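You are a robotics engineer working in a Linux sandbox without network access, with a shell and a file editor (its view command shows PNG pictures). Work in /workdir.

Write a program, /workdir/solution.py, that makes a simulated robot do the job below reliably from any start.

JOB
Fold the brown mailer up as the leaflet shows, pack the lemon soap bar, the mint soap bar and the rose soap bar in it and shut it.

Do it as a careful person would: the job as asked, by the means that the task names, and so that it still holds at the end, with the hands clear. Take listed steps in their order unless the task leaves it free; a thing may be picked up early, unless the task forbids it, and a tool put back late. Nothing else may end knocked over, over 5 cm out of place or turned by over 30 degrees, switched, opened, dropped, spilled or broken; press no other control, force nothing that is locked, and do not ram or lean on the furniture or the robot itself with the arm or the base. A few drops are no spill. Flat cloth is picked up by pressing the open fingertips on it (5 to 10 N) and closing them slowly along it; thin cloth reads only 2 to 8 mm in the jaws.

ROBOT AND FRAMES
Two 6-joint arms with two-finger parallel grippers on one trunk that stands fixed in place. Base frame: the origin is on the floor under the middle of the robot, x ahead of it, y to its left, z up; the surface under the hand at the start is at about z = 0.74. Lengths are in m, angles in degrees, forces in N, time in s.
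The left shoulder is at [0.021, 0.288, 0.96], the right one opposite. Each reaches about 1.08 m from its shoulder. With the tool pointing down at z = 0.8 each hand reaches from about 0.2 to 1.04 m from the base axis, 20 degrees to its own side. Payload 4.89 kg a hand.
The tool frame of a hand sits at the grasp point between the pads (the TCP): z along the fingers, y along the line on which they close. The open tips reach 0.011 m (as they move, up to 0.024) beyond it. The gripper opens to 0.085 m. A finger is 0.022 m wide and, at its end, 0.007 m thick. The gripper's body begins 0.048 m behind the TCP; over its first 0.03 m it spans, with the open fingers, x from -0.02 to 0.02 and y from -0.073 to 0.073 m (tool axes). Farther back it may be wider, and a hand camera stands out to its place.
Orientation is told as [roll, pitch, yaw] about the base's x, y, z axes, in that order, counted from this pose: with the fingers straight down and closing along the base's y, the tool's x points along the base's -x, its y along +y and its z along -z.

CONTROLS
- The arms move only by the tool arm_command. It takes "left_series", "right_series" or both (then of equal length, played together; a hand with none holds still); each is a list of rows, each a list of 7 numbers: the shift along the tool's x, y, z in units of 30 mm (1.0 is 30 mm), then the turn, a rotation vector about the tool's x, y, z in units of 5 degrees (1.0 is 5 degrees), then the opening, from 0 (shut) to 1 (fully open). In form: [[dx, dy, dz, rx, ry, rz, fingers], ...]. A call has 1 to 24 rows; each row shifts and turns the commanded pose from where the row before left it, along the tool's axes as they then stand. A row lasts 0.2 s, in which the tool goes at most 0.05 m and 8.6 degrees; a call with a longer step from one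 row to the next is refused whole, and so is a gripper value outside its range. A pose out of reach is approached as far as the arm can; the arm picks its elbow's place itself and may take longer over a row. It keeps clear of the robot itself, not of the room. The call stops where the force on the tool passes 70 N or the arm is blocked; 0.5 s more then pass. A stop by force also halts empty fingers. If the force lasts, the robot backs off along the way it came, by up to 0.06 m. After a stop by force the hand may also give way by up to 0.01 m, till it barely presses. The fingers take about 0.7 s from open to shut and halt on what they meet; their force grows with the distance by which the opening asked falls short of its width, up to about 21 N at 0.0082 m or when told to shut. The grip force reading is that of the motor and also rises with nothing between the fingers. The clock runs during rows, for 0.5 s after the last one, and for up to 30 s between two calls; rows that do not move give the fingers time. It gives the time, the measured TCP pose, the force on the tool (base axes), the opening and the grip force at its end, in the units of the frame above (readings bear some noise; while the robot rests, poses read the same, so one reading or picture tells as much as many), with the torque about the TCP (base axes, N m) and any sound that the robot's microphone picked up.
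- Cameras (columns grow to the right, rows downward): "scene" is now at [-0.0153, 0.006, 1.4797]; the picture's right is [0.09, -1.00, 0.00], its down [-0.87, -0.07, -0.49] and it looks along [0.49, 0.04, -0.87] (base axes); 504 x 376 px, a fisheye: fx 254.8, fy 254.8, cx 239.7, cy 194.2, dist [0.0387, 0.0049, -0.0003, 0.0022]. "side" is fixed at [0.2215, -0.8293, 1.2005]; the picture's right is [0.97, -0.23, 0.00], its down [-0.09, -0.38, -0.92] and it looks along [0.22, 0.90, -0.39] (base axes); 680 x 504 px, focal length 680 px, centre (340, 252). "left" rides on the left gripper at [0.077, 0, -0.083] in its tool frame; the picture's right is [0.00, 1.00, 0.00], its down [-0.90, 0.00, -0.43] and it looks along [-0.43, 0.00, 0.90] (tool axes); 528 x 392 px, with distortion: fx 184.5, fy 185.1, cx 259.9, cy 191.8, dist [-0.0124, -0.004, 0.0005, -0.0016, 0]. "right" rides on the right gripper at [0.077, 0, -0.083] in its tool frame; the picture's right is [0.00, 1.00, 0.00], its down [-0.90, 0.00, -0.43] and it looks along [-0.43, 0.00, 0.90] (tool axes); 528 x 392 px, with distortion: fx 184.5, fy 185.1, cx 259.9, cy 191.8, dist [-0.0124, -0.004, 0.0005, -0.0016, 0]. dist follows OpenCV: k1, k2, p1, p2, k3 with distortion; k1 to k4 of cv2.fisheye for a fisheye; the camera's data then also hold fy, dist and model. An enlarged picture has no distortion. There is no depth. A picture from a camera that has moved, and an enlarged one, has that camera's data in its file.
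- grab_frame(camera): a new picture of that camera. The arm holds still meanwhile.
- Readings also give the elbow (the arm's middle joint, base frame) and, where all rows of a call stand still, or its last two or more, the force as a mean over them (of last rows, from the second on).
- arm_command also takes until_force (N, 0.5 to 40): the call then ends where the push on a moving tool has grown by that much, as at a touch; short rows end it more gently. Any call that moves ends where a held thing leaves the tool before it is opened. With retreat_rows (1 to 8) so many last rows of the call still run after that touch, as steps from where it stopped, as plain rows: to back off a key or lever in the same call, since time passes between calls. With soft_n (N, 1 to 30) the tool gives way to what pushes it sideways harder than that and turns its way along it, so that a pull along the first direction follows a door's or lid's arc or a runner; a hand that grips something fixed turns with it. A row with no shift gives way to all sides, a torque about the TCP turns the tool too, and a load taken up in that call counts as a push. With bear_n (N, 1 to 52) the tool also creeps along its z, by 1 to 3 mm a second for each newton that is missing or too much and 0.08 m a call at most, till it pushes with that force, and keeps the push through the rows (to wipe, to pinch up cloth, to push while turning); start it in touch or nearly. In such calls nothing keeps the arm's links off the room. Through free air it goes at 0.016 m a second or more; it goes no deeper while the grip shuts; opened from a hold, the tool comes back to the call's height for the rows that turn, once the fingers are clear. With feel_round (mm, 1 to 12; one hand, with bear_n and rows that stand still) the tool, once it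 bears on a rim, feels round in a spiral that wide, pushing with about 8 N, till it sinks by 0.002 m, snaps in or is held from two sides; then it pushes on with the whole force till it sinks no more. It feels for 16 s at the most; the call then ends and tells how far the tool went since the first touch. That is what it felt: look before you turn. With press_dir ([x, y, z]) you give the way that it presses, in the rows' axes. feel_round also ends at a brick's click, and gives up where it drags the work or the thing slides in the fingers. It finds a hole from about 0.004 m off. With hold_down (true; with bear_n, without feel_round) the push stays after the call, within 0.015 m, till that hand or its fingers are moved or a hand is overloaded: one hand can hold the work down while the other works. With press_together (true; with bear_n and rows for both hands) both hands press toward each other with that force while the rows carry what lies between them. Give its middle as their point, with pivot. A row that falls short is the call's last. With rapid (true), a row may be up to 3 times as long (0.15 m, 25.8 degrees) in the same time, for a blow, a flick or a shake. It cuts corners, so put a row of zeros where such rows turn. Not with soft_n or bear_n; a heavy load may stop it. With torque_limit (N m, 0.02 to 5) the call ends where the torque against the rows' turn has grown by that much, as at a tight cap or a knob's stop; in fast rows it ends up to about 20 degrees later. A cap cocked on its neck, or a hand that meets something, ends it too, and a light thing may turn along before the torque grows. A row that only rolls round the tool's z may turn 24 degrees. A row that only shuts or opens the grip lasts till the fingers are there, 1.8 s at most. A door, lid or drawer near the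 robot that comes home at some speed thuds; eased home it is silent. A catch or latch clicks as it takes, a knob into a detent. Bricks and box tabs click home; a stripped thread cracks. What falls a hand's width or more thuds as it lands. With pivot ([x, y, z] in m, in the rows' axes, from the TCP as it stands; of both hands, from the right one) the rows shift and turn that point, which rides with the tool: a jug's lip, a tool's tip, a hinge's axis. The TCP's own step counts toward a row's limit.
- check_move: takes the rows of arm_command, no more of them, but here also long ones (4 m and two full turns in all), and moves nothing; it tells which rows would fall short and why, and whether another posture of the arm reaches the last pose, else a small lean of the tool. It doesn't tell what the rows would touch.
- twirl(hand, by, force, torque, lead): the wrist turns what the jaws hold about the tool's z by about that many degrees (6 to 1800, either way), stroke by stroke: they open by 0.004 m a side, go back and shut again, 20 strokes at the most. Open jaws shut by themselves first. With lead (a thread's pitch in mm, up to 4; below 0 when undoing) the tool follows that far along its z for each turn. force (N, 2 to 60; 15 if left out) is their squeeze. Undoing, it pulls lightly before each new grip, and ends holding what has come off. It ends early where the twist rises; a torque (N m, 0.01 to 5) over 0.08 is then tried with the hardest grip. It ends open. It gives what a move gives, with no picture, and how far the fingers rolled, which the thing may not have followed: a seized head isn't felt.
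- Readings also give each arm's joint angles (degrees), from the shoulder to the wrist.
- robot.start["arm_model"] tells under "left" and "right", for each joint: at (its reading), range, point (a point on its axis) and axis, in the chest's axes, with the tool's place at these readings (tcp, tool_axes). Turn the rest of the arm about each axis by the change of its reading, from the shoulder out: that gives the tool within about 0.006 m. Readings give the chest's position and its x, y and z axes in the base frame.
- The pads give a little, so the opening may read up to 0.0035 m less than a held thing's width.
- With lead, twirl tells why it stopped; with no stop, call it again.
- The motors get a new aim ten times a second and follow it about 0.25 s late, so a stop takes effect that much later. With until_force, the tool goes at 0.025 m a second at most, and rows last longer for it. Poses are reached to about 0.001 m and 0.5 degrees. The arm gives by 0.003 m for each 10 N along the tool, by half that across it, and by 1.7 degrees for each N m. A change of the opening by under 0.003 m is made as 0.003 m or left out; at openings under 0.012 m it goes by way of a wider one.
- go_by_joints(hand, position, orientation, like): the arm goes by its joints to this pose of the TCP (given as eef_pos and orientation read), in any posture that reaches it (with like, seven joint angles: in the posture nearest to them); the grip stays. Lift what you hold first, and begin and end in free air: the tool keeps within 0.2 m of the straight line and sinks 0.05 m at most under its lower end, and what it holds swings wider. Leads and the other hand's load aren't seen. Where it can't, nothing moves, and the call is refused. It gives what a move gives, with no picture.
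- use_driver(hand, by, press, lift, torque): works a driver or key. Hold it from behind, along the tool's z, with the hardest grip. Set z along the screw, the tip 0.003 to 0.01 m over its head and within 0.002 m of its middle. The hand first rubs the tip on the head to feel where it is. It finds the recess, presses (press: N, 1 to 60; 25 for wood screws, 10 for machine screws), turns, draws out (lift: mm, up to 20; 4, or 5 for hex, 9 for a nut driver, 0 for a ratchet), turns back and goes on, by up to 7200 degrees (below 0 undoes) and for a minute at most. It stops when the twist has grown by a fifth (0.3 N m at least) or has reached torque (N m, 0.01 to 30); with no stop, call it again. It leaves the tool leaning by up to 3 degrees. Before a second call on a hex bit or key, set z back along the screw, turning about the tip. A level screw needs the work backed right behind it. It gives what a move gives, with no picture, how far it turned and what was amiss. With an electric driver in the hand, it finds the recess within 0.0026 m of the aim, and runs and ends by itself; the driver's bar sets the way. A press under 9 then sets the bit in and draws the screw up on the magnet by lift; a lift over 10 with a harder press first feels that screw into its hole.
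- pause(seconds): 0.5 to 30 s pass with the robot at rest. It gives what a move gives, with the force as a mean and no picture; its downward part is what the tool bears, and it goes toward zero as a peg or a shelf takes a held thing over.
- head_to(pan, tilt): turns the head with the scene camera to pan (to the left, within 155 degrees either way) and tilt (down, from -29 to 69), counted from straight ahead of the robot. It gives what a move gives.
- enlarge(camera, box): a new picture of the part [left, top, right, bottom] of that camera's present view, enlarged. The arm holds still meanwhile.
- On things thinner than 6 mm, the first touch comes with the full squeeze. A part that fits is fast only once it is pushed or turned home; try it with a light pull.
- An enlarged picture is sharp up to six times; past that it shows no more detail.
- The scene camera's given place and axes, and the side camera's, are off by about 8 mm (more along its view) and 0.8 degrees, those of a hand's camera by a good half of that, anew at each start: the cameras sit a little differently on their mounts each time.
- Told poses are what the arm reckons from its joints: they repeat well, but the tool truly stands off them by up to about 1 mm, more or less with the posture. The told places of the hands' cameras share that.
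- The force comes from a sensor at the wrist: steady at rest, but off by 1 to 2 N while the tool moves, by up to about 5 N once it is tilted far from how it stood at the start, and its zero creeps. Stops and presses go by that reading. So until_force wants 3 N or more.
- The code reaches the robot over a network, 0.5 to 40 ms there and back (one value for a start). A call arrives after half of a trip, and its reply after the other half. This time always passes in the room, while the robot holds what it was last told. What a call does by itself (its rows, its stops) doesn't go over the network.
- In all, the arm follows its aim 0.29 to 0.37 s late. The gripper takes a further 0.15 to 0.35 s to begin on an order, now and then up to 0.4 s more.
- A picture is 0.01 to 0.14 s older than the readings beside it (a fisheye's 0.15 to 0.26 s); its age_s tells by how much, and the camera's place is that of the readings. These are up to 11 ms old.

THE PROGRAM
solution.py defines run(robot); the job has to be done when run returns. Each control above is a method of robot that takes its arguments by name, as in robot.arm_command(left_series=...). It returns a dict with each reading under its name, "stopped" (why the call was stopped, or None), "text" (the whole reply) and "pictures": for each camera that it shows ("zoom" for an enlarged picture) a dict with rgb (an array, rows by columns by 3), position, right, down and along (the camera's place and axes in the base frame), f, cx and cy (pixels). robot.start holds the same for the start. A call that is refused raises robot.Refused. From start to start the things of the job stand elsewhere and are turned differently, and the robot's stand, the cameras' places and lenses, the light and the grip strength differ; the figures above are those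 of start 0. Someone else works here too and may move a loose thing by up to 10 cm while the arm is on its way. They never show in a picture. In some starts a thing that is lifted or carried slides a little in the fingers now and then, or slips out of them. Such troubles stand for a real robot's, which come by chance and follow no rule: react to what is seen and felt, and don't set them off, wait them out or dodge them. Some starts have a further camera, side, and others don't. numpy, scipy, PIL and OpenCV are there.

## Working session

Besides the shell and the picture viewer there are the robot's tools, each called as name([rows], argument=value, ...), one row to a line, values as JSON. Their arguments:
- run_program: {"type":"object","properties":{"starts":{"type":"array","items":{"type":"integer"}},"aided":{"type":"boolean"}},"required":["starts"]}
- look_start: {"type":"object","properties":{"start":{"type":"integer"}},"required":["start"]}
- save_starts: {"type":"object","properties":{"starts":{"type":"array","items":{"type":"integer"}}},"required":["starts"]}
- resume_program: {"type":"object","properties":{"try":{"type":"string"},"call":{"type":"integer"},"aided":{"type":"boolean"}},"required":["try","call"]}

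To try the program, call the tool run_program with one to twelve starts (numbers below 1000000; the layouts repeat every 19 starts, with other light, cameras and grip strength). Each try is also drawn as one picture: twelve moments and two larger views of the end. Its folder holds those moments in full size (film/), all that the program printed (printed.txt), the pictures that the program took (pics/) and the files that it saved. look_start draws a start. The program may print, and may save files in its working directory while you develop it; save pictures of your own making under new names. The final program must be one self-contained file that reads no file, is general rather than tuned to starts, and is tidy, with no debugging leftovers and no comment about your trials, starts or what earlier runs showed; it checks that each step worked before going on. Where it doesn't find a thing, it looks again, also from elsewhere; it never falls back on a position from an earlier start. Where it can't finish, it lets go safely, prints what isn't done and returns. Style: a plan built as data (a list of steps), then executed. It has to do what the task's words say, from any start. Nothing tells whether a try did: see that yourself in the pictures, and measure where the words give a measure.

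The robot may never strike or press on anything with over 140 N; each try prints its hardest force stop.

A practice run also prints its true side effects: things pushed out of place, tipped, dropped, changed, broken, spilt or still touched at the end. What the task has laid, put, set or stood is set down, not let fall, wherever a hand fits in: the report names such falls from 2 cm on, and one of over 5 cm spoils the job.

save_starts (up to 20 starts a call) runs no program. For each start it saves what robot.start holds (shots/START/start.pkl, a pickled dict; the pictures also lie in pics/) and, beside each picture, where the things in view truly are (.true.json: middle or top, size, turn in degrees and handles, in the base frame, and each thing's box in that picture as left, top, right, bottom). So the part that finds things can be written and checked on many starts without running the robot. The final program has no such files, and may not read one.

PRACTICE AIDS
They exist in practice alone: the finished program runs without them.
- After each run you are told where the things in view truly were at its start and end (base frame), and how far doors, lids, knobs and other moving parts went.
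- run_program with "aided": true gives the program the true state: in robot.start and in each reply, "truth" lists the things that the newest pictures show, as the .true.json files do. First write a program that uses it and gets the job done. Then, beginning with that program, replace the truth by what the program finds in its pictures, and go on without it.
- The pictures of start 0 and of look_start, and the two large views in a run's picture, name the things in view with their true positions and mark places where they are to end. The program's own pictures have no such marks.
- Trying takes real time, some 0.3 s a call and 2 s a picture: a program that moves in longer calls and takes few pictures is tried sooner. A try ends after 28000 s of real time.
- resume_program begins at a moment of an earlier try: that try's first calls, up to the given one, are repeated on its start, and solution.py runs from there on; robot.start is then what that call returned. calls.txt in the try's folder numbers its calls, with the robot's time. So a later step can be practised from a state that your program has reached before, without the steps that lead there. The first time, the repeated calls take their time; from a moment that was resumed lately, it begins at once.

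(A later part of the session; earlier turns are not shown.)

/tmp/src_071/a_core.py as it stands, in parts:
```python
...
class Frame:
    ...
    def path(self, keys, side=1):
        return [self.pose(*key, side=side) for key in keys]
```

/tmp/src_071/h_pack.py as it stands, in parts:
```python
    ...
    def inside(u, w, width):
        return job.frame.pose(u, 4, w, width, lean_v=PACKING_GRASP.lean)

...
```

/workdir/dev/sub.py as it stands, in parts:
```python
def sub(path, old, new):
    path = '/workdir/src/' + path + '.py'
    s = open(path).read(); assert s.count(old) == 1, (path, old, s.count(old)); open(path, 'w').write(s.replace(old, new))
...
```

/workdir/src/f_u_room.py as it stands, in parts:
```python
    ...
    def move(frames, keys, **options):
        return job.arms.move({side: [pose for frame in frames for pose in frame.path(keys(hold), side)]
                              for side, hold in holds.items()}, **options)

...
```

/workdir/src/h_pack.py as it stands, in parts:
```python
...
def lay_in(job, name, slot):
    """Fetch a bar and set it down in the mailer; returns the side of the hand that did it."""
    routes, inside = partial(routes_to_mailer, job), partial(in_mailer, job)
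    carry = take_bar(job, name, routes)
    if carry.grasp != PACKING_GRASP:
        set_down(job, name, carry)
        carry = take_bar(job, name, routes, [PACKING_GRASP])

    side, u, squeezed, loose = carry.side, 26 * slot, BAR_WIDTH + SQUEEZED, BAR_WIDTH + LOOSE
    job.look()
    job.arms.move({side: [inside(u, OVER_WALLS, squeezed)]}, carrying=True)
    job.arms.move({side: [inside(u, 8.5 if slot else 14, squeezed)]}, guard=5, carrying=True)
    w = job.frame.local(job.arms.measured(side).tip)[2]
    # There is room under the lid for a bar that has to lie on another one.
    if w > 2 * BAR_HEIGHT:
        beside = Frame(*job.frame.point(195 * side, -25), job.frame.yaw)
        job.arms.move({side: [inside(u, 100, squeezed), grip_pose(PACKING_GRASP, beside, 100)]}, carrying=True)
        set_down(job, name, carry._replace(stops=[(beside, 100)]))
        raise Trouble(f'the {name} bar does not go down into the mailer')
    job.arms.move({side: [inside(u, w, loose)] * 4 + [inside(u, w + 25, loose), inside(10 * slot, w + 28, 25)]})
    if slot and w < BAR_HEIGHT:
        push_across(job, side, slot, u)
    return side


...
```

```bash
cd /workdir && cat src/i_shut* src/j_plan* src/c_vision*; cat dev/shim.py dev/build dev/s
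```

```text
# ---------------------------------------------------------------- wings, tuck flap and lid

LID_HINGE, LID_LENGTH = np.array([52.7, 64.15]), 99.7


def pad_offset(angle):
    """How far behind a bent panel a fingertip must aim for its pad to touch it."""
    return np.interp(angle, [0, 45, 80, 100], [12.5, 8, 7, 0])


def fold_wing(job, side):
    """One finger sweeps the wing round while the other backs the lid."""
    def key(angle, along=38, backing=None):
        c, s = cos_sin(angle)
        u, v = 87.8 + along * c + CARD / 2 * s, 53 - along * s + CARD / 2 * c + pad_offset(angle)
        width = 47 if backing is None else backing - v
        return u, v + width / 2, 108, width, -90, 60, 0

    u, v, *rest = key(0)
    job.hold(-side, ON_WALL)
    job.go(side, [(200, 0, 190, 47, 0, 10, 0), (190, 60, 190, 47, -90, 30, 0), (160, v + 12, 135, 47, -90, 44, 0), (u, v + 10, *rest)])
    for keys in ([key(angle) for angle in (0, 15, 30, 45, 60, 75, 90, 100)], [key(112, 40, 58), key(124, 40, 56)],
                 [key(135, 40, 55)] + [key(150, 40, 55)] * 3):
        job.go(side, keys, step=10)
    job.arms.wait(CREASING_TIME)
    job.go(side, [key(130, 40, 57), key(112, 40, 59), key(100), key(85), key(70), (150, 50, 125, 47, -90, 44, 0),
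                  (190, 40, 190, 30, -60, 25, 0), (200, -20, 180, 0, 0, 10, 0)])
    job.release(-side, ON_WALL)


def along_lid(start, angle, distance, out=0.):
    """From a point (v, w), a distance along a panel tipped forward by an angle, and `out` from its outer face's side."""
    c, s = cos_sin(angle)
    return start + distance * np.array([-s, c]) + out * np.array([c, s])


def on_flap(lid, flap, along, out=0.):
    return along_lid(along_lid(LID_HINGE, lid, LID_LENGTH), lid + flap, along, out)


def crease_flap(job, side):
    def clamp(lid, flap, width, along=20):
        return -20, *on_flap(lid, flap, along), width, 90, 0, -(lid + flap)

    job.hold(-side, ON_WALL)
    job.go(side, [(190, 0, 230, 45, 60, 0, 0), (120, 50, 250, 45, 90, 0, 0), clamp(0, 0, 45, 85), clamp(0, 0, 45, 40),
                  clamp(0, 0, 40), clamp(0, 0, 15)] + [clamp(0, 0, 0)] * 3)
    if not 1.2 < job.arms.measured(side).width < 8:
        raise Trouble('the tuck flap is not between the fingers')
    job.go(side, [clamp(*angles, 0) for angles in ((-3, 12), (-6, 25), (-9, 38), (-13, 52), (-17, 66), (-21, 79))], step=14)
    job.arms.wait(10)
    job.go(side, [clamp(*angles, 0) for angles in ((-14, 68), (-7, 56), (-2, 45))], step=14)
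    job.go(side, [clamp(-2, 45, 30)] * 3 + [clamp(-2, 45, 30, 80), (160, 0, 260, 20, 60, 0, -15)])
    job.release(-side, ON_WALL)


def shut_lid(job, side):
    """With the jaws astride of the lid's front corner, hold the flap in and bring the lid down; then press it home."""
    def corner(lid, flap, along, lean=0., gap=0., width=None):
        across = cos_sin(lean)
        front = on_flap(lid, flap, along, CARD / 2) + across * pad_offset(lid + flap - lean)
        width = width or ((on_flap(lid, flap, 0) - front) @ cos_sin(lid) + CARD / 2) / (across @ cos_sin(lid)) + gap
        return 15, *(front + across * width / 2), width, 90, 0, -lean

    def press(lid, width=56, lean=14, depth=0):
        return 15, *(along_lid(LID_HINGE, lid, 70, CARD / 2 - depth) - cos_sin(lean) * width / 2), width, 90, 0, -lean

    def closing(lid):
        return corner(lid, 119, np.interp(lid, [9, 65], [42, 30]), .3 * lid)

    job.hold(-side, ON_WALL)
    first = corner(-8, 35, 48, width=56)
    job.go(side, [(170, 0, 262, 45, 60, 0, 0), (15, first[1], 262, 56, 90, 0, 0), first])
    job.go(side, [corner(*angles, 48, width=56) for angles in ((-2, 45), (4, 54), (8, 63), (10, 75), (10, 83), (10, 90))], step=10)
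    job.go(side, [corner(9, 101, 45, gap=3), corner(9, 112, 42, 3), corner(9, 119, 42, 3)], step=6)
    job.go(side, [closing(lid) for lid in (15, 21, 28, 35, 42, 49, 55)], step=10)
    job.go(side, [closing(lid) for lid in (58, 60, 63, 65)] + [corner(69, 114, 25, 20), corner(73, 109, 21, 20, gap=2)], step=4)
    job.go(side, [press(lid, width, lean) for lid, width, lean in np.linspace((76, 41, 18), (81, 56, 14), 6) for _ in range(2)], step=3)
    job.go(side, [press(85), press(90)] + [press(90, depth=3)] * 3, step=6)
    job.arms.wait(1 if job.force(side)[2] > 9 else CREASING_TIME)
    job.go(side, [press(88), press(80), press(60)], step=10)
    job.go(side, [(60, -40, 200, 56, 70, 0, 0), (200, -30, 200, 20, 20, 0, 0)])
    job.release(-side, ON_WALL)


# ---------------------------------------------------------------- the plan

# `creases` are the angles that the step leaves, its aim first; `views` are hand pictures that help to check them.
Step = namedtuple('Step', 'name action arguments creases views attempts', defaults=((), None, (), ATTEMPTS))


def build_plan():
    over_front_ear = (130, 90, 170, 0, 0, 0, 0)
    beside_box = (200, 0, 130, 0, 90, 0, 0)
    plan = [
        Step('find the blank and the bars', survey),
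        Step('make room round the blank', make_room, attempts=8),
        Step('fold the front wall up', fold_front_wall, (), {FRONT: 88, **both('front ear', -18)}),
        Step('raise the back wall and the lid', raise_back, (), {BACK: 76, LID: 3}),
        Step('crease the back wall', crease_back_wall, (), {BACK: 88, LID: 1, **both('back ear', -12)}),
    ]
    for side in (-1, 1):
        plan += [
            Step(f'fold the {HAND[side]} back ear in', fold_back_ear, (side,), {part(side, 'back ear'): 87, BACK: 82}),
            Step(f'fold the {HAND[side]} front ear in', fold_front_ear, (side,), {part(side, 'front ear'): 97, FRONT: 79},
                 [(side, over_front_ear)]),
        ]
    plan.append(Step('square the front and back walls', square_walls, (), {BACK: 89, FRONT: 89}))
    for side in (1, -1):
        creases = {part(side, name): 90 for name in ('outer wall', 'wall top', 'inner wall', 'front ear', 'back ear')}
        plan.append(Step(f'fold the {HAND[side]} side wall up and roll it in', fold_side, (side,), creases))
    for name, slot in (('lemon', -1), ('mint', 1), ('rose', 0)):
        plan.append(Step(f'pack the {name} soap bar', pack_bar, (name, slot), attempts=8))
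    for side in (1, -1):
        plan.append(Step(f'fold the {HAND[side]} lid wing in', fold_wing, (side,), {part(side, 'lid wing'): 88}))
    return plan + [
        Step('crease the tuck flap', crease_flap, (-1,), {FLAP: 37}),
        Step('shut the lid', shut_lid, (-1,), {LID: 90, FLAP: 90}, [(-1, beside_box)]),
    ]


def recover(job):
    """After trouble: get the hands clear and see where the mailer and the bars are now."""
    for action in [Job.withdraw] * bool(job.mailer) + [Job.look, see_bars] * bool(job.clutter):
        try:
            action(job)
        except (Trouble, job.robot.Refused) as trouble:
            print(f'Trouble while recovering: {trouble}')


def carry_out(job, step):
    """Do a step and check it, trying again where it fails; returns whether it is done."""
    for _ in range(step.attempts):
        try:
            if job.workplace is not None:
                bring_back(job)
            step.action(job, *step.arguments)
            job.park()
            if step.creases:
                job.confirm(step.creases, step.views)
            return True
        except (Trouble, job.robot.Refused) as trouble:
            print(f'Trouble while trying to {step.name}: {trouble}')
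            recover(job)
    return False


def run(robot):
    job, plan = Job(robot), build_plan()
    for index, step in enumerate(plan):
        if not carry_out(job, step):
            print('Not done: ' + '; '.join(step.name for step in plan[index:]) + '.')
            return
    print('The mailer is folded, packed and shut.')


# ---------------------------------------------------------------- pictures

BAR_WIDTH, BAR_LENGTH, BAR_HEIGHT = 42., 68., 17.
CARD_COLOUR = np.array([.72, .57, .40])
# A sleeve's colour is told by the lesser of two mixes of red, green and blue.
BAR_HUES = {'lemon': ((-1, 2, -1), (1, 0, -1)), 'mint': ((-1, 1, 0), (0, 1.5, -1.5)), 'rose': ((1, -1, 0), (.5, -2, 1.5))}
BAR_SEEN = .07
MOUNT_SPREAD = {'scene': (8, 8, 10, .8, .8, .8), 'left': (4, 4, 5, .5, .5, .5), 'right': (4, 4, 5, .5, .5, .5)}


def unit(vectors):
    return vectors / (np.linalg.norm(vectors, axis=-1, keepdims=True) + 1e-6)


def pick(image, pixels):
    pixels = pixels.astype(np.float32)
    return cv2.remap(image, pixels[..., 0], pixels[..., 1], cv2.INTER_LINEAR)


def silhouette(shape, slabs):
    mask = np.zeros(shape, np.uint8)
    for corners in slabs:
        cv2.fillConvexPoly(mask, cv2.convexHull(np.int32(np.clip(corners, -4000, 4000) * 8)), 1, shift=3)
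    return mask


class Camera:
    """What is learnt about a camera: how it truly sits on its mount and how it shows card and bench."""

    def __init__(self, name):
        self.name = name
        self.error = np.zeros(6)
        self.card = self.bench = None


class Picture:
    def __init__(self, camera, data):
        self.camera, self.data = camera, data
        self.rgb = np.asarray(data['rgb'], np.float32)
        self.shape = self.rgb.shape[:2]
        self.axes = np.array([data['right'], data['down'], data['along']], float)
        self.position = np.array(data['position'], float) * 1000

    def eye(self):
        return self.position + self.camera.error[:3] @ self.axes

    def project(self, points):
        tilt = cv2.Rodrigues(np.radians(self.camera.error[3:]))[0]
        x, y, depth = np.moveaxis((points - self.eye()) @ self.axes.T @ tilt, -1, 0)
        x, y = x / np.maximum(depth, 1), y / np.maximum(depth, 1)
        r, k = np.hypot(x, y) + 1e-9, self.data.get('dist')
        if self.data.get('model') == 'fisheye':
            angle = np.arctan(r)
            x, y = np.array([x, y]) * angle * np.polyval([*k[::-1], 1], angle ** 2) / r
        elif k is not None:
            r2 = np.minimum(r, 2.2) ** 2
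            scale = np.polyval([k[4], k[1], k[0], 1], r2) + 2 * np.clip(k[2] * y + k[3] * x, -.01, .01)
            x, y = x * scale + k[3] * r2, y * scale + k[2] * r2
        f = self.data['f']
        return np.stack([f * x + self.data['cx'], self.data.get('fy', f) * y + self.data['cy']], -1)

    def mask(self, mailer):
        return silhouette(self.shape, [self.project(slab) for slab in mailer.slabs])

    def learn_colours(self, mailer):
        mask, colours = self.mask(mailer), unit(self.rgb)
        lit = self.rgb.mean(2) > .5 * np.median(self.rgb[mask > 0])
        around = cv2.dilate(mask, np.ones((41, 41))) > cv2.dilate(mask, np.ones((15, 15)))
        self.camera.card = unit(np.median(colours[lit & (mask > 0)], axis=0))
        self.camera.bench = unit(np.median(colours[lit & around], axis=0))

    @cached_property
    def classes(self):
        """Masks of the pixels that have the card's colour and the bench's, whatever their shade."""
        smooth = cv2.GaussianBlur(self.rgb, (0, 0), 1)
        toward_card = self.camera.card - self.camera.bench
        colours = (unit(smooth) - self.camera.bench) / np.linalg.norm(toward_card)
        along = colours @ unit(toward_card)
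        across = np.linalg.norm(colours - along[..., None] * unit(toward_card), axis=2)
        lit = smooth.mean(2) > .25 * np.median(smooth)
        return np.float32(lit & (along > .6) & (across < .45 * along)), np.float32(lit & (np.hypot(along, across) < .45))

    def support(self, mailer):
        """How much more card than bench there is within the mailer's silhouette, in pixels."""
        card, bench = self.classes
        return float(((card - bench) * self.mask(mailer)).sum())

    def edges(self, mailer, reach):
        """Look across the model's silhouette, `reach` pixels either way, for steps from card to bench."""
        points, directions, normals = mailer.rim
        pixels = self.project(points)
        outward = unit(self.project(points + directions) - pixels) @ np.array([[0., 1], [-1, 0]])
        index, outward = np.tile(np.arange(len(points)), 2), np.vstack([outward, -outward])
        face = np.sign(((self.project(points + normals) - pixels)[index] * outward).sum(1)) * CARD / 2
        pixels = self.project(points[index] + normals[index] * face[:, None])
        across = lambda offsets: pixels[:, None] + outward[:, None] * np.array(offsets)[:, None]
        clear = pick(np.float32(1 - self.mask(mailer)), across([2, 4, 7])).min(1) > .5
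        index, outward, face, pixels = index[clear], outward[clear], face[clear], pixels[clear]
        if not len(index):
            return Edges(index, face, outward, pixels, 0)

        offsets = np.arange(-reach - 8, reach + 9)
        line = across(offsets)
        card, bench = (pick(image, line) for image in self.classes)
        not_card = self.camera.bench - self.camera.card * (self.camera.bench @ self.camera.card)
        level = pick(self.rgb, line) @ not_card
        mean = lambda rows, first, last: np.mean([np.roll(rows, -k, axis=1) for k in range(first, last + 1)], axis=0)
        inner, outer = mean(level, -5, -3), mean(level, 3, 4)
        likely = mean(card, -8, -4) * mean(bench, 3, 6)
        rise = (mean(level, 1, 1) - mean(level, -1, -1)) * (likely > .4) * (abs(offsets) <= reach)
        best = np.argmax(rise * np.exp(-(offsets / (1.5 * reach)) ** 2), axis=1)
        at = np.arange(len(best)), best
        shift = offsets[best] + 2.5 - 5 * (mean(level, -2, 2) - inner)[at] / np.maximum(outer - inner, 1e-6)[at]
        found = (rise[at] > .15 * outer[at]) & (rise[at] > 0) & (abs(shift - offsets[best]) < 2)
        seen = (pick(self.classes[1], across([4, 7])).min(1) > .5) | (pick(self.classes[0], across([4, 7])).min(1) > .5)
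        return Edges(index[found], face[found], outward[found], (pixels + outward * shift[:, None])[found], (seen | found).sum())

    def misses(self, mailer, edges):
        """How far the model's silhouette lies from the edges found, in pixels."""
        points, _, normals = mailer.rim
        pixels = self.project(points[edges.index] + normals[edges.index] * edges.face[:, None])
        return ((pixels - edges.pixels) * edges.outward).sum(1)

    def top_view(self, centre, half, cell):
        """The picture laid on the level plane through `centre`; rows run along x, columns along y."""
        steps = np.arange(-half, half + cell / 2, cell)
        grid = np.stack([*np.meshgrid(steps, steps, indexing='ij'), np.zeros((len(steps),) * 2)], -1) + centre
        return pick(self.rgb, self.project(grid)), grid


Edges = namedtuple('Edges', 'index face outward pixels in_view')


def fit(pictures, mailer, loose=(), cameras=(), reaches=(24, 16, 10, 6, 4, 4)):
    """Fit the mailer's place, its `loose` creases and the mounts of `cameras` to the pictures.

    Returns the mailer and the share of its outline in view that the pictures bear out.
    """
    first = np.concatenate([[*mailer.frame.origin[:2], mailer.frame.yaw], [mailer.angles[name] for name in loose],
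                            *[np.zeros(6) for _ in cameras]])
    spread = np.concatenate([[50, 50, 20], [8] * len(loose), *[MOUNT_SPREAD[camera.name] for camera in cameras]])
< truncated lines 300-316 >
...ch, reach / 2, reach / 4, reach / 6):
            weights = slopes.T / (1 + ((miss + slopes @ step) / scale) ** 2) ** 2
            step = np.linalg.solve(weights @ slopes + np.diag(1. / spread ** 2), (first - values) / spread ** 2 - weights @ miss)
        values = values + step
    return model(values), (abs(misses(values)) < 2).sum() / max(60, sum(found.in_view for found in edges))


def gauge(pictures, mailer, name):
    """How far one crease is seen to be bent, up to the angle that it is believed to have, which wins a tie."""
    believed = mailer.angles[name]
    angles = np.arange(believed, -6, -6)
    support = np.array([sum(picture.support(mailer.folded({name: angle})) for picture in pictures) for angle in angles])
    return angles[np.argmax(support - 2 * abs(angles - believed))]


def best_match(image, grid, templates, method):
    """Slide each of {yaw: template} over a top view; returns the best score and the frame that has it."""
    results = []
    for yaw, template in templates.items():
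        _, score, _, (column, row) = cv2.minMaxLoc(cv2.matchTemplate(np.float32(image), np.float32(template), method))
        results.append((score, yaw, row + len(template) // 2, column + len(template) // 2))
    score, yaw, row, column = max(results)
    return score, Frame(*grid[row, column], yaw)


def search_mailer(picture, mailer, distance, turn, cell=4.):
    """Roughly find the mailer's brown silhouette within a distance and a turn of where it is believed to be."""
    origin, eye, size = mailer.frame.origin, picture.eye(), 80
    view, grid = picture.top_view(origin, distance + size * cell, cell)
    brown = np.clip(12 * (view[..., 0] - view[..., 1]) / (view[..., 0] + view[..., 1] + 10), -1, 1)
    templates = {}
    for yaw in mailer.frame.yaw + np.arange(-turn, turn + 1, 3.):
        slabs = mailer.moved(Frame(*origin, yaw)).slabs
        shadows = [eye + (slab - eye) * (origin[2] - eye[2]) / (slab[:, 2:] - eye[2]) for slab in slabs]
        inside = silhouette((2 * size + 1,) * 2, [(shadow - origin)[:, 1::-1] / cell + size for shadow in shadows])
        band = cv2.dilate(inside, np.ones((13, 13))) - inside
        templates[yaw] = (inside / inside.sum() - band / band.sum()) / 2
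    score, frame = best_match(brown, grid, templates, cv2.TM_CCORR)
    return mailer.moved(frame) if score > .35 else None


def search_bar(picture, name, centre, distance, cell):
    """Find the top of a soap bar: two coloured bands with a white label between them and pale ends beyond.

    Returns how clearly the bands stand out, and a frame whose u runs across the bar.
    """
    size = round(42 / cell)
    view, grid = picture.top_view(centre, distance + size * cell, cell)
    view = view * CARD_COLOUR / picture.camera.card
    hue = np.float32(np.clip((view @ np.transpose(BAR_HUES[name])).min(2) / (view.mean(2) + 10), 0, .6))
    steps = (np.arange(6 * size + 3) - 3 * size - 1) * cell / 3
    x, y = np.meshgrid(steps, steps, indexing='ij')

    def mean_over(patch):
        patch = cv2.resize(np.float32(patch), (2 * size + 1,) * 2, interpolation=cv2.INTER_AREA)
        return cv2.matchTemplate(hue, patch / patch.sum(), cv2.TM_CCORR)

    results = []
    for yaw in np.arange(-180, 0, 3.):
        c, s = cos_sin(yaw)
        u, v = c * x + s * y, c * y - s * x
        sleeve, label = (abs(u) < 21) & (abs(v) < 21), (abs(u) < 18) & (abs(v) < 13)
        bands = np.min([mean_over(sleeve & (v * end > 13) & (u * side > 0)) for side in HAND for end in HAND], axis=0)
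        contrast = bands - np.maximum(mean_over(label), mean_over((abs(u) < 18) & (abs(abs(v) - 28) < 5)))
        likeness = mean_over(sleeve & ~label) - mean_over(label | ~sleeve & (abs(u) < 27) & (abs(v) < 28))
        _, best, _, (column, row) = cv2.minMaxLoc(likeness + 5 * np.minimum(contrast, 1.3 * BAR_SEEN))
        results.append((best, contrast[row, column], yaw, row + size, column + size))
    _, contrast, yaw, row, column = max(results)
    return contrast, Frame(*grid[row, column], yaw)


# ================================================================ DEBUG SHIM
import pickle, time, traceback, builtins
np.set_printoptions(precision=1, suppress=True, linewidth=200)
_log = open('log.txt', 'w')
def log(*a): _log.write(' '.join(str(x) for x in a) + '\n'); _log.flush()
def print(*a): builtins.print(*a); log('!!', *a)
PIV = {'left outer wall': (-93, 0), 'right outer wall': (93, 0), 'back wall': (0, 51.7), 'front wall': (0, -51.7)}
CEN = {'left lid wing': (-105.5, 164.2), 'right lid wing': (105.5, 164.2), 'left back ear': (-112.7, 81.5), 'right back ear': (112.7, 81.5), 'left front ear': (-112.7, -81.5), 'right front ear': (112.7, -81.5),
       'left inner wall': (-193.8, 0), 'right inner wall': (193.8, 0), 'left wall top': (-159.7, 0), 'right wall top': (159.7, 0), 'left outer wall': (-124.7, 0), 'right outer wall': (124.7, 0), 'tuck flap': (0, 242.3), 'lid': (0, 164.4), 'back wall': (0, 83.2), 'front wall': (0, -82.5)}
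def true_frame(rep):
    A, B = [], []; yaw0 = None
    for t in rep.get('truth') or []:
        n = t['name'][13:]
        if t['name'] == 'brown mailer': A.append((0, 0)); B.append(t['centre'][:2]); yaw0 = t['yaw']
        if t['name'].startswith('brown mailer '):
            if n in PIV: A.append(PIV[n]); B.append(t['pivot'][:2])
            if n in CEN and t['centre'][2] < .7425: A.append(CEN[n]); B.append(t['centre'][:2])
    if yaw0 is None: return None
    A = np.array(A, float); B = np.array(B) * 1000; a, b_ = A - A.mean(0), B - B.mean(0)
    yaw = np.degrees(np.arctan2((a[:, 0] * b_[:, 1] - a[:, 1] * b_[:, 0]).sum(), (a * b_).sum())) if len(A) > 2 else yaw0
    o = B.mean(0) - rot('z', yaw)[:2, :2] @ A.mean(0)
    return Frame(o[0], o[1], 740, yaw)
_seen, G = {}, {'job': None, 'n': 0, 'rep': {}, 'step': ''}
def off(M, T): d = M.local(T.origin); return np.array([d[0], d[1], (T.yaw - M.yaw + 180) % 360 - 180])
def angles(rep):
    out = []; job = G['job']; T = true_frame(rep)
    if T and job.mailer:
        v = off(job.frame, T)
        if 'M' not in _seen or np.abs((v - _seen['M']) * [1, 1, 2]).max() > .9: out.append('M%.1f,%.1f/%.1f' % tuple(v)); _seen['M'] = v
    for t in rep.get('truth') or []:
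        if 'now' in t and 'mailer' in t['name']:
            k = ''.join(w[0] for w in t['name'].split()[2:]).upper()
            if abs(t['now'] - _seen.get(k, 0)) > 1.9: out.append(k + '=%.0f' % t['now']); _seen[k] = t['now']
        if t['name'].endswith('soap bar') and 'goal' not in t['name'] and job.mailer:
            v = np.r_[np.array(t['centre']) * 1000, t['yaw']]; k = t['name'][:4]
            if k not in _seen or np.abs(v - _seen[k]).max() > 2.5:
                _seen[k] = v; out.append('%s(%.0f,%.0f,%.0f/%.0f%s)' % (k, *job.frame.local(v[:3]), (v[3] - job.frame.yaw + 90) % 180 - 90, '/t%s' % t['tilt'] if t.get('tilt') else ''))
        if 'mailer' not in t['name'] and 'soap bar' not in t['name'] and 'centre' in t:
            v = np.array(t['centre']) * 1000; K = _seen.setdefault('_' + t['name'], [])
            d = [np.abs(v - w).max() for w in K]
            if not d or min(d) > 1.6:
                if d and min(d) < 30: out.append('MOVED %s %s' % (t['name'], v))
                K.append(v)
    return ' '.join(sorted(out))
class Spy:
    def __init__(s, robot): s._r = robot; s.start = robot.start; s.Refused = robot.Refused
    def __getattr__(s, name):
        def call(**k):
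            r = getattr(s._r, name)(**k); G['n'] += 1; G['rep'] = r
            if name in ('enlarge', 'grab_frame'):
                p = dict(r['pictures']['zoom' if name == 'enlarge' else k['camera']]); job = G['job']
                p.update(camera=k['camera'], tag=G['step'], truth=r.get('truth'), cams={n: dict(vars(c)) for n, c in job.cameras.items()},
                         mailer=job.mailer and (*job.frame.origin, job.frame.yaw, job.mailer.angles))
                pickle.dump(p, open('v%03d.pkl' % G['n'], 'wb'))
            if r.get('stopped'): log('   (%d %s)' % (G['n'], r['stopped'][:75]))
            for l in r['text'].split('\n'):
                if 'heard' in l or 'out of reach' in l: log('   (%d %s)' % (G['n'], l[:120]))
            return r
        return call
def wrap(cls, name, after):
    f = getattr(cls, name) if cls else globals()[name]
    def g(*a, **k):
        t = time.process_time(); r = f(*a, **k); G['dt'] = time.process_time() - t; after(r, *a, **k); return r
    setattr(cls, name, g) if cls else globals().__setitem__(name, g)
def _moved(r, arms, ways, **k):
    job = G['job']; s = ' %d' % G['n']
    if not job.mailer: return
    for side in ways:
        p = arms.measured(side)
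        s += ' %s %.1f,%.1f,%.1f F %.0f,%.0f,%.0f' % (HAND[side][0], *job.frame.local(p.tip), *job.force(side)) + (' w%.1f' % p.width if p.width > 1 else '')
    a = angles(arms.reply)
    if a or r or any(np.abs(job.force(side)).max() > 3.5 or job.frame.local(arms.aim[side].tip)[2] < 100 for side in ways): log(s, '|', a)
wrap(Arms, 'move', _moved)
def _fit(r, pictures, mailer, loose=(), **k):
    T = true_frame(G['rep'])
    log('  fit %d share %.2f at %s' % (G['n'], r[1], place_of(r[0].frame)), 'err %s' % off(r[0].frame, T) if T else '', ' '.join('%s%.0f' % (''.join(w[0] for w in n.split()), r[0].angles[n]) for n in loose), '%.1fs' % G['dt'])
wrap(None, 'fit', _fit)
wrap(None, 'gauge', lambda r, p, m, name: log('  gauge', name, r, angles(G['rep'])))
def _bar(r, picture, name, centre, distance, cell):
    T = [t for t in G['rep'].get('truth') or [] if t['name'] == name + ' soap bar']
    if r[0] > .1 or distance < 130: log('  bar %d %s %.2f at %s' % (G['n'], name, r[0], np.r_[G['job'].frame.local(r[1].origin)[:2], (r[1].yaw - G['job'].frame.yaw + 90) % 180 - 90]), 'err %s' % np.r_[r[1].origin[:2] - np.array(T[0]['centre'][:2]) * 1000, (r[1].yaw - T[0]['yaw'] + 90) % 180 - 90] if T else '')
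wrap(None, 'search_bar', _bar)
wrap(None, 'next_place', lambda r, job, slack: log('  next', r, 'cost now %.0f' % awkwardness(job, place_of(job.frame)), 'z %.1f edge %.0f' % (job.frame.origin[2], job.clutter.front_edge)))
wrap(None, 'best_carry', lambda r, job, bar, routes, grasps: log('  carry', r.side, tuple(r.grasp), 'yaw %.0f' % r.start.yaw, [[*map(int, job.frame.local(f.origin)[:2]), int(w), int(f.yaw)] for f, w in r.stops], 'tight %.0f' % tightness(job, r), '%.1fs' % G['dt']))
wrap(Job, 'feel_level', lambda r, *a: log('  level %.1f' % r))
def state(job):
    F = lambda f: (*map(float, f.origin), float(f.yaw))
    return dict(mailer=(F(job.frame), job.mailer.angles), cams={n: dict(vars(c)) for n, c in job.cameras.items()}, bars={n: F(b) for n, b in job.bars.items()},
                edge=job.clutter.front_edge, redge=job.clutter.right_edge, room=np.int8(np.clip(job.clutter.room, -120, 120)), aim={s: tuple(p) for s, p in job.arms.aim.items()},
                extra={k: v for k, v in vars(job).items() if k not in ('robot', 'arms', 'cameras', 'wide', 'mailer', 'clutter', 'bars')})
def restore(job, S):
    job.mailer = Mailer(Frame(*S['mailer'][0]), S['mailer'][1]); job.bars = {n: Frame(*b) for n, b in S['bars'].items()}
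    for n, c in S['cams'].items(): vars(job.cameras[n]).update(c)
    job.clutter = Clutter.__new__(Clutter); job.clutter.room = np.float32(S['room']); job.clutter.front_edge = S.get('edge', 200); job.clutter.right_edge = S.get('redge', -600); job.arms.aim = {s: Pose(*p) for s, p in S['aim'].items()}
    vars(job).update(S.get('extra', {})); job.wide = job.grab('scene')
def run(robot):
    job = G['job'] = Job(Spy(robot)); plan = build_plan(); first = 0
    if RESUME:
        import zlib, base64
        S = pickle.loads(zlib.decompress(base64.b64decode(RESUME))); first, G['n'] = S['index'], S['n']; restore(job, S)
    try:
        if 'before' in globals(): before(job)
        for index, step in list(enumerate(plan))[first:LAST]:
            G['step'] = step.name; log('== %d %s (call %d, %.0f s)' % (index, step.name, G['n'], job.arms.reply['clock']))
            if job.clutter: pickle.dump({**state(job), 'index': index, 'n': G['n']}, open('s%02d.pkl' % index, 'wb'))
            if not carry_out(job, step): print('Not done: ' + step.name); break
        if 'after' in globals(): after(job)
    except Exception: log(traceback.format_exc()); raise
    log('ALL', ' '.join('%s=%.0f' % (k, v) for k, v in sorted(_seen.items()) if k.isupper() and k != 'M' and abs(v) > .9)); log('END', job.arms.reply['clock'])
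#!/usr/bin/env python3
"""build [final] [last=N] [resume=runs/x/sNN.pkl] [extra=file.py]"""
import sys, glob, zlib, base64, pickle, subprocess
o = dict((a.split('=', 1) + [''])[:2] for a in sys.argv[1:])
s = ''.join(open(f).read() for f in sorted(glob.glob('/workdir/src/*.py')))
if 'final' not in o:
    r = base64.b64encode(zlib.compress(open(o['resume'], 'rb').read())).decode() if 'resume' in o else ''
    if r: print('resume at call', pickle.load(open(o['resume'], 'rb'))['n'])
    s += open('/workdir/dev/shim.py').read() + 'RESUME = %r\nLAST = %s\n' % (r, o.get('last', None))
    if 'extra' in o: s += open(o['extra']).read()
compile(s, 'solution.py', 'exec'); open('/workdir/solution.py', 'w').write(s)
subprocess.run('python3 -m pyflakes /workdir/solution.py 2>/dev/null | grep -v redefinition', shell=True)
#!/usr/bin/env python3
"""short report on the last n runs"""
import sys, glob, re
n = int(sys.argv[1]) if len(sys.argv) > 1 else 1
last = sorted({d.split('/')[-1][:3] for d in glob.glob('/workdir/runs/*')})[-n:]
for d in sorted(glob.glob('/workdir/runs/*')):
    if d.split('/')[-1][:3] not in last: continue
    try: L = open(d + '/log.txt').read().split('\n')
    except OSError: print(d, 'no log'); continue
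    print('#####', d[9:]); step = ''; worst = [0, 0]; share = 1; fmax = (0, ''); gs = []; clicks = 0
    for i, l in enumerate(L):
        if l.startswith('=='): step = l.split()[1]
        elif l.startswith(('!!', 'ALL', 'END', 'Trace', '  File')) or 'Error' in l: print(step, l[:200])
        elif l.startswith('  next'): print(step, l)
        elif l.startswith('  fit'):
            if step != '0': share = min(share, float(l.split()[3]))
            m = re.search(r'err \[(.*?)\]', l)
            if m and step != '0': e = [float(x) for x in m.group(1).split()]; worst = [max(worst[0], abs(e[0]), abs(e[1])), max(worst[1], abs(e[2]))]
        elif l.startswith('  gauge'): gs.append(re.search(r' (-?\d+)( |$)', l).group(1))
        elif 'heard' in l:
            if 'click' in l: clicks += 1
            else: print(step, l)
        elif 'MOVED' in l: print(step, l[:200])
        elif l.startswith('   (') and 'left the tool' not in l and 'changed by' not in l and step != '0': print(step, l)
        for m in re.finditer(r'F (\S+)', l):
            f = max(abs(float(x)) for x in m.group(1).split(','))
            if f > fmax[0]: fmax = (f, step)
    print('  worst err', worst, 'share', share, 'fmax', fmax, 'clicks', clicks, 'gauges', ' '.join(gs))
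```

```bash
cd /workdir && cat /tmp/src_071/h_pack.py; cat dev/sub.py; ls runs | tail -20; tail -40 runs/077*/log.txt
```

```text
# ---------------------------------------------------------------- packing

OVER_WALLS = 86


def routes_to_mailer(job, side, grasp, start):
    """Ways round the standing lid to the mailer's side."""
    def at(u, v, yaw):
        return Frame(*job.frame.point(side * u, v), yaw)

    u, v, _ = job.frame.local(start.origin)
    square = place_of(job.frame)[2]
    for lane, w, yaw in grid_of([abs(u), 180, 220, 260], [36, OVER_WALLS, SAFE_HEIGHT], [start.yaw, square, square - 80, square + 80]):
        if max(abs(yaw - start.yaw), abs(yaw - square)) < 140:
            stops = [(start, w), (at(lane, v, yaw), w), (at(np.clip(lane, 180, 260), min(v, -25), yaw), w)]
            if grasp == PACKING_GRASP:
                yield stops + [(at(165, -15, square), max(w, OVER_WALLS))]
            else:
                yield stops + [(at(195, -25, yaw), w), (at(195, -25, yaw), 25)]


def pack_bar(job, name, slot):
    """Lay a bar in the left (-1), middle (0) or right (1) third of the mailer."""
    def inside(u, w, width):
        return job.frame.pose(u, 4, w, width, lean_v=PACKING_GRASP.lean)

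    routes = partial(routes_to_mailer, job)
    carry = take_bar(job, name, routes)
    if carry.grasp != PACKING_GRASP:
        set_down(job, name, carry)
        carry = take_bar(job, name, routes, [PACKING_GRASP])

    # The hand is too wide to reach the outer places: those bars are set down near the middle and pushed across.
    side, u, squeezed, loose = carry.side, 26 * slot, BAR_WIDTH + SQUEEZED, BAR_WIDTH + LOOSE
    job.look()
    job.arms.move({side: [inside(u, OVER_WALLS, squeezed)]}, carrying=True)
    job.arms.move({side: [inside(u, 8.5 if slot else 14, squeezed)]}, guard=5, carrying=True)
    w = job.frame.local(job.arms.measured(side).tip)[2]
    if w > 22:
        beside = Frame(*job.frame.point(195 * side, -25), job.frame.yaw)
        job.arms.move({side: [inside(u, 100, squeezed), grip_pose(PACKING_GRASP, beside, 100)]}, carrying=True)
        set_down(job, name, carry._replace(stops=[(beside, 100)]))
        raise Trouble(f'the {name} bar does not go down into the mailer')
    job.arms.move({side: [inside(u, w, loose)] * 4 + [inside(u, 34, loose)]})
    if slot:
        job.arms.move({side: [inside(10 * slot, 34, 25)] + [inside(-10 * slot, 34, 0)] * 2
                       + [inside(u * slot, 12.5, 0) for u in (-10, -2, 6, 14, 19, 22)] + [inside(16 * slot, 14, 0), inside(16 * slot, 40, 0)]})
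    job.arms.move({side: [inside(10 * side, 110, 30)]})
    picture = job.grab(HAND[side])
    job.go(side, [(200, -30, 200, 0)])
    bar = bar_in(picture, name, job.frame.point(0, 0, CARD + BAR_HEIGHT), 80)
    if not bar or abs(job.frame.local(bar.origin)[0] - 52 * slot) > 12:
        raise Trouble(f'the {name} bar does not lie in its place')
def sub(path, old, new):
    path = '/workdir/src/' + path + '.py'
    s = open(path).read(); assert s.count(old) == 1, (path, old, s.count(old)); open(path, 'w').write(s.replace(old, new))
def cut(path, a, b, new):
    path = '/workdir/src/' + path + '.py'
    s = open(path).read(); i = s.index(a); j = s.index(b, i) if b else len(s); open(path, 'w').write(s[:i] + new + s[j:])
068_start58
069_start43
069_start53
069_start58
069_start70
070_start58
071_start58
071_start78
071_start81
071_start89
071_start90
071_start91
071_start92
071_start94
072_start81
073_start81
074_start91
075_start91
076_start92
077_start92
!! Trouble while trying to pack the rose soap bar: the rose bar is not seen in the mailer
   (296 stopped in row 16 (right hand): the force on the tool changed by as much as)
 296 r 200.1,-30.3,18.5 F 0,0,1 w42.1 | M0.2,-0.1/0.1 rose(199,-31,14/-0/t10)
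 297 r 200.1,-30.5,88.8 F 0,-0,-0 w62.1 | rose(200,-31,8/1)
 299 l -245.3,62.1,282.5 F -0,-1,-0 | M0.1,0.2/-0.5
  fit 302 share 0.86 at [438.4  67.6 -71.5] err [-0.4 -0.4 -0.5] l2 tf-3 rlw-0 llw-0 0.1s
  bar 304 lemon 0.23 at [-52.6   6.6  -0.5] err [ 1.  -0.4 -1. ]
  bar 304 lemon 0.21 at [-52.6   6.6  -0.5] err [ 1.  -0.4 -1. ]
  bar 304 rose 0.32 at [198.5 -30.7  -0.5] err [ 0.   1.6 -1. ]
  carry 1 (42.0, -10) yaw -72 [[198, -30, 36, -72], [198, -30, 36, -72], [198, -30, 36, -72], [165, -15, 86, -71]] tight 0 0.0s
 305 r 198.3,-42.9,78.5 F 1,-0,1 w59.6 | M0.0,-0.0/0.2
  bar 307 rose 0.32 at [201.3 -31.7  -0.5] err [ 0.  -1.4 -1. ]
  carry 1 (42.0, -10) yaw -72 [[201, -31, 36, -72], [201, -31, 36, -72], [201, -31, 36, -72], [165, -15, 86, -71]] tight 0 0.0s
 308 r 201.9,-39.5,52.3 F 1,-0,0 w59.6 | 
 309 r 201.5,-31.9,7.8 F 1,-1,1 w59.6 | 
 310 r 201.5,-31.5,8.4 F 0,-0,0 w42.1 | rose(201,-32,12/-0)
   (311 stopped in row 5 (right hand): the held thing left the tool; the commanded )
!! Trouble while trying to pack the rose soap bar: stopped in row 5 (right hand): the held thing left the tool
 312 l -245.5,61.5,280.4 F -1,-1,-1 | rose(165,-17,8/6)
 315 r 164.7,-27.5,260.8 F 1,0,0 w54.1 | M-0.1,0.3/-0.5
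  fit 317 share 0.85 at [438.4  67.6 -71.5] err [-0.5 -0.2 -0.5] l2 tf-3 rlw-0 llw-0 0.1s
  bar 319 lemon 0.22 at [-52.6   6.6  -0.5] err [ 1.  -0.4 -1. ]
  bar 319 lemon 0.21 at [-52.6   6.6  -0.5] err [ 1.  -0.4 -1. ]
  bar 319 rose 0.27 at [164.9 -17.5   5.5] err [ 0.  -0.4  0. ]
  carry 1 (42.0, -10) yaw -66 [[164, -17, 36, -66], [164, -17, 36, -66], [180, -25, 36, -66], [165, -15, 86, -71]] tight 2 0.0s
 320 r 165.5,-29.0,79.8 F 1,-0,1 w59.6 | M0.1,-0.1/0.2
  bar 322 rose 0.24 at [165.9 -17.8   5.5] err [ 0.  -1.4  0. ]
  carry 1 (42.0, -10) yaw -66 [[165, -17, 36, -66], [165, -17, 36, -66], [180, -25, 36, -66], [165, -15, 86, -71]] tight 0 0.0s
 323 r 166.8,-25.8,52.8 F 1,0,1 w59.6 | 
 324 r 165.5,-17.6,8.6 F 0,-0,1 w59.6 | 
 325 r 166.1,-18.0,9.7 F 1,-0,-0 w42.1 | rose(165,-19,11/6)
 326 r 165.2,-14.7,87.3 F 0,0,-0 w42.1 | rose(164,-15,88/1)
  fit 327 share 0.86 at [438.4  67.6 -71.5] err [ 0.1 -0.1  0.2] l2 tf-3 rlw-0 llw-0 0.1s
 328 r -0.7,4.0,87.6 F 1,-0,-0 w42.1 | rose(-1,4,89/1)
 329 r -0.5,4.7,15.9 F 0,-0,0 w42.1 | rose(-1,4,17/1)
 330 r -0.4,4.4,44.2 F 1,-0,0 w24.8 | rose(-1,4,11/-0)
  bar 333 rose 0.33 at [ 0.3  4.1 -0.5] err [ 0.4 -1.4  0. ]
 334 r 199.9,-29.4,200.7 F 0,-0,-0 | M-0.0,0.2/-0.5
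ALL BW=90 FW=90 LBE=89 LFE=89 LIW=92 LOW=90 LWT=87 RBE=90 RFE=89 RIW=92 ROW=90 RWT=87
END 698.1
```

```bash
cd /workdir && python3 - <<'E'
import sys; sys.path.insert(0,'dev')
from sub import *
sub('h_pack', """    job.arms.move({side: [inside(u, w, loose)] * 4 + [inside(u, w + 25, loose), inside(10 * slot, w + 28, 25)]})
""", """    job.arms.move({side: [inside(u, w, loose)] * 4 + [inside(u, w + 25, loose)]})
    job.arms.move({side: [inside(10 * slot, w + 26, 25)]})
""")
E
dev/build
```

```text
(no output)
```

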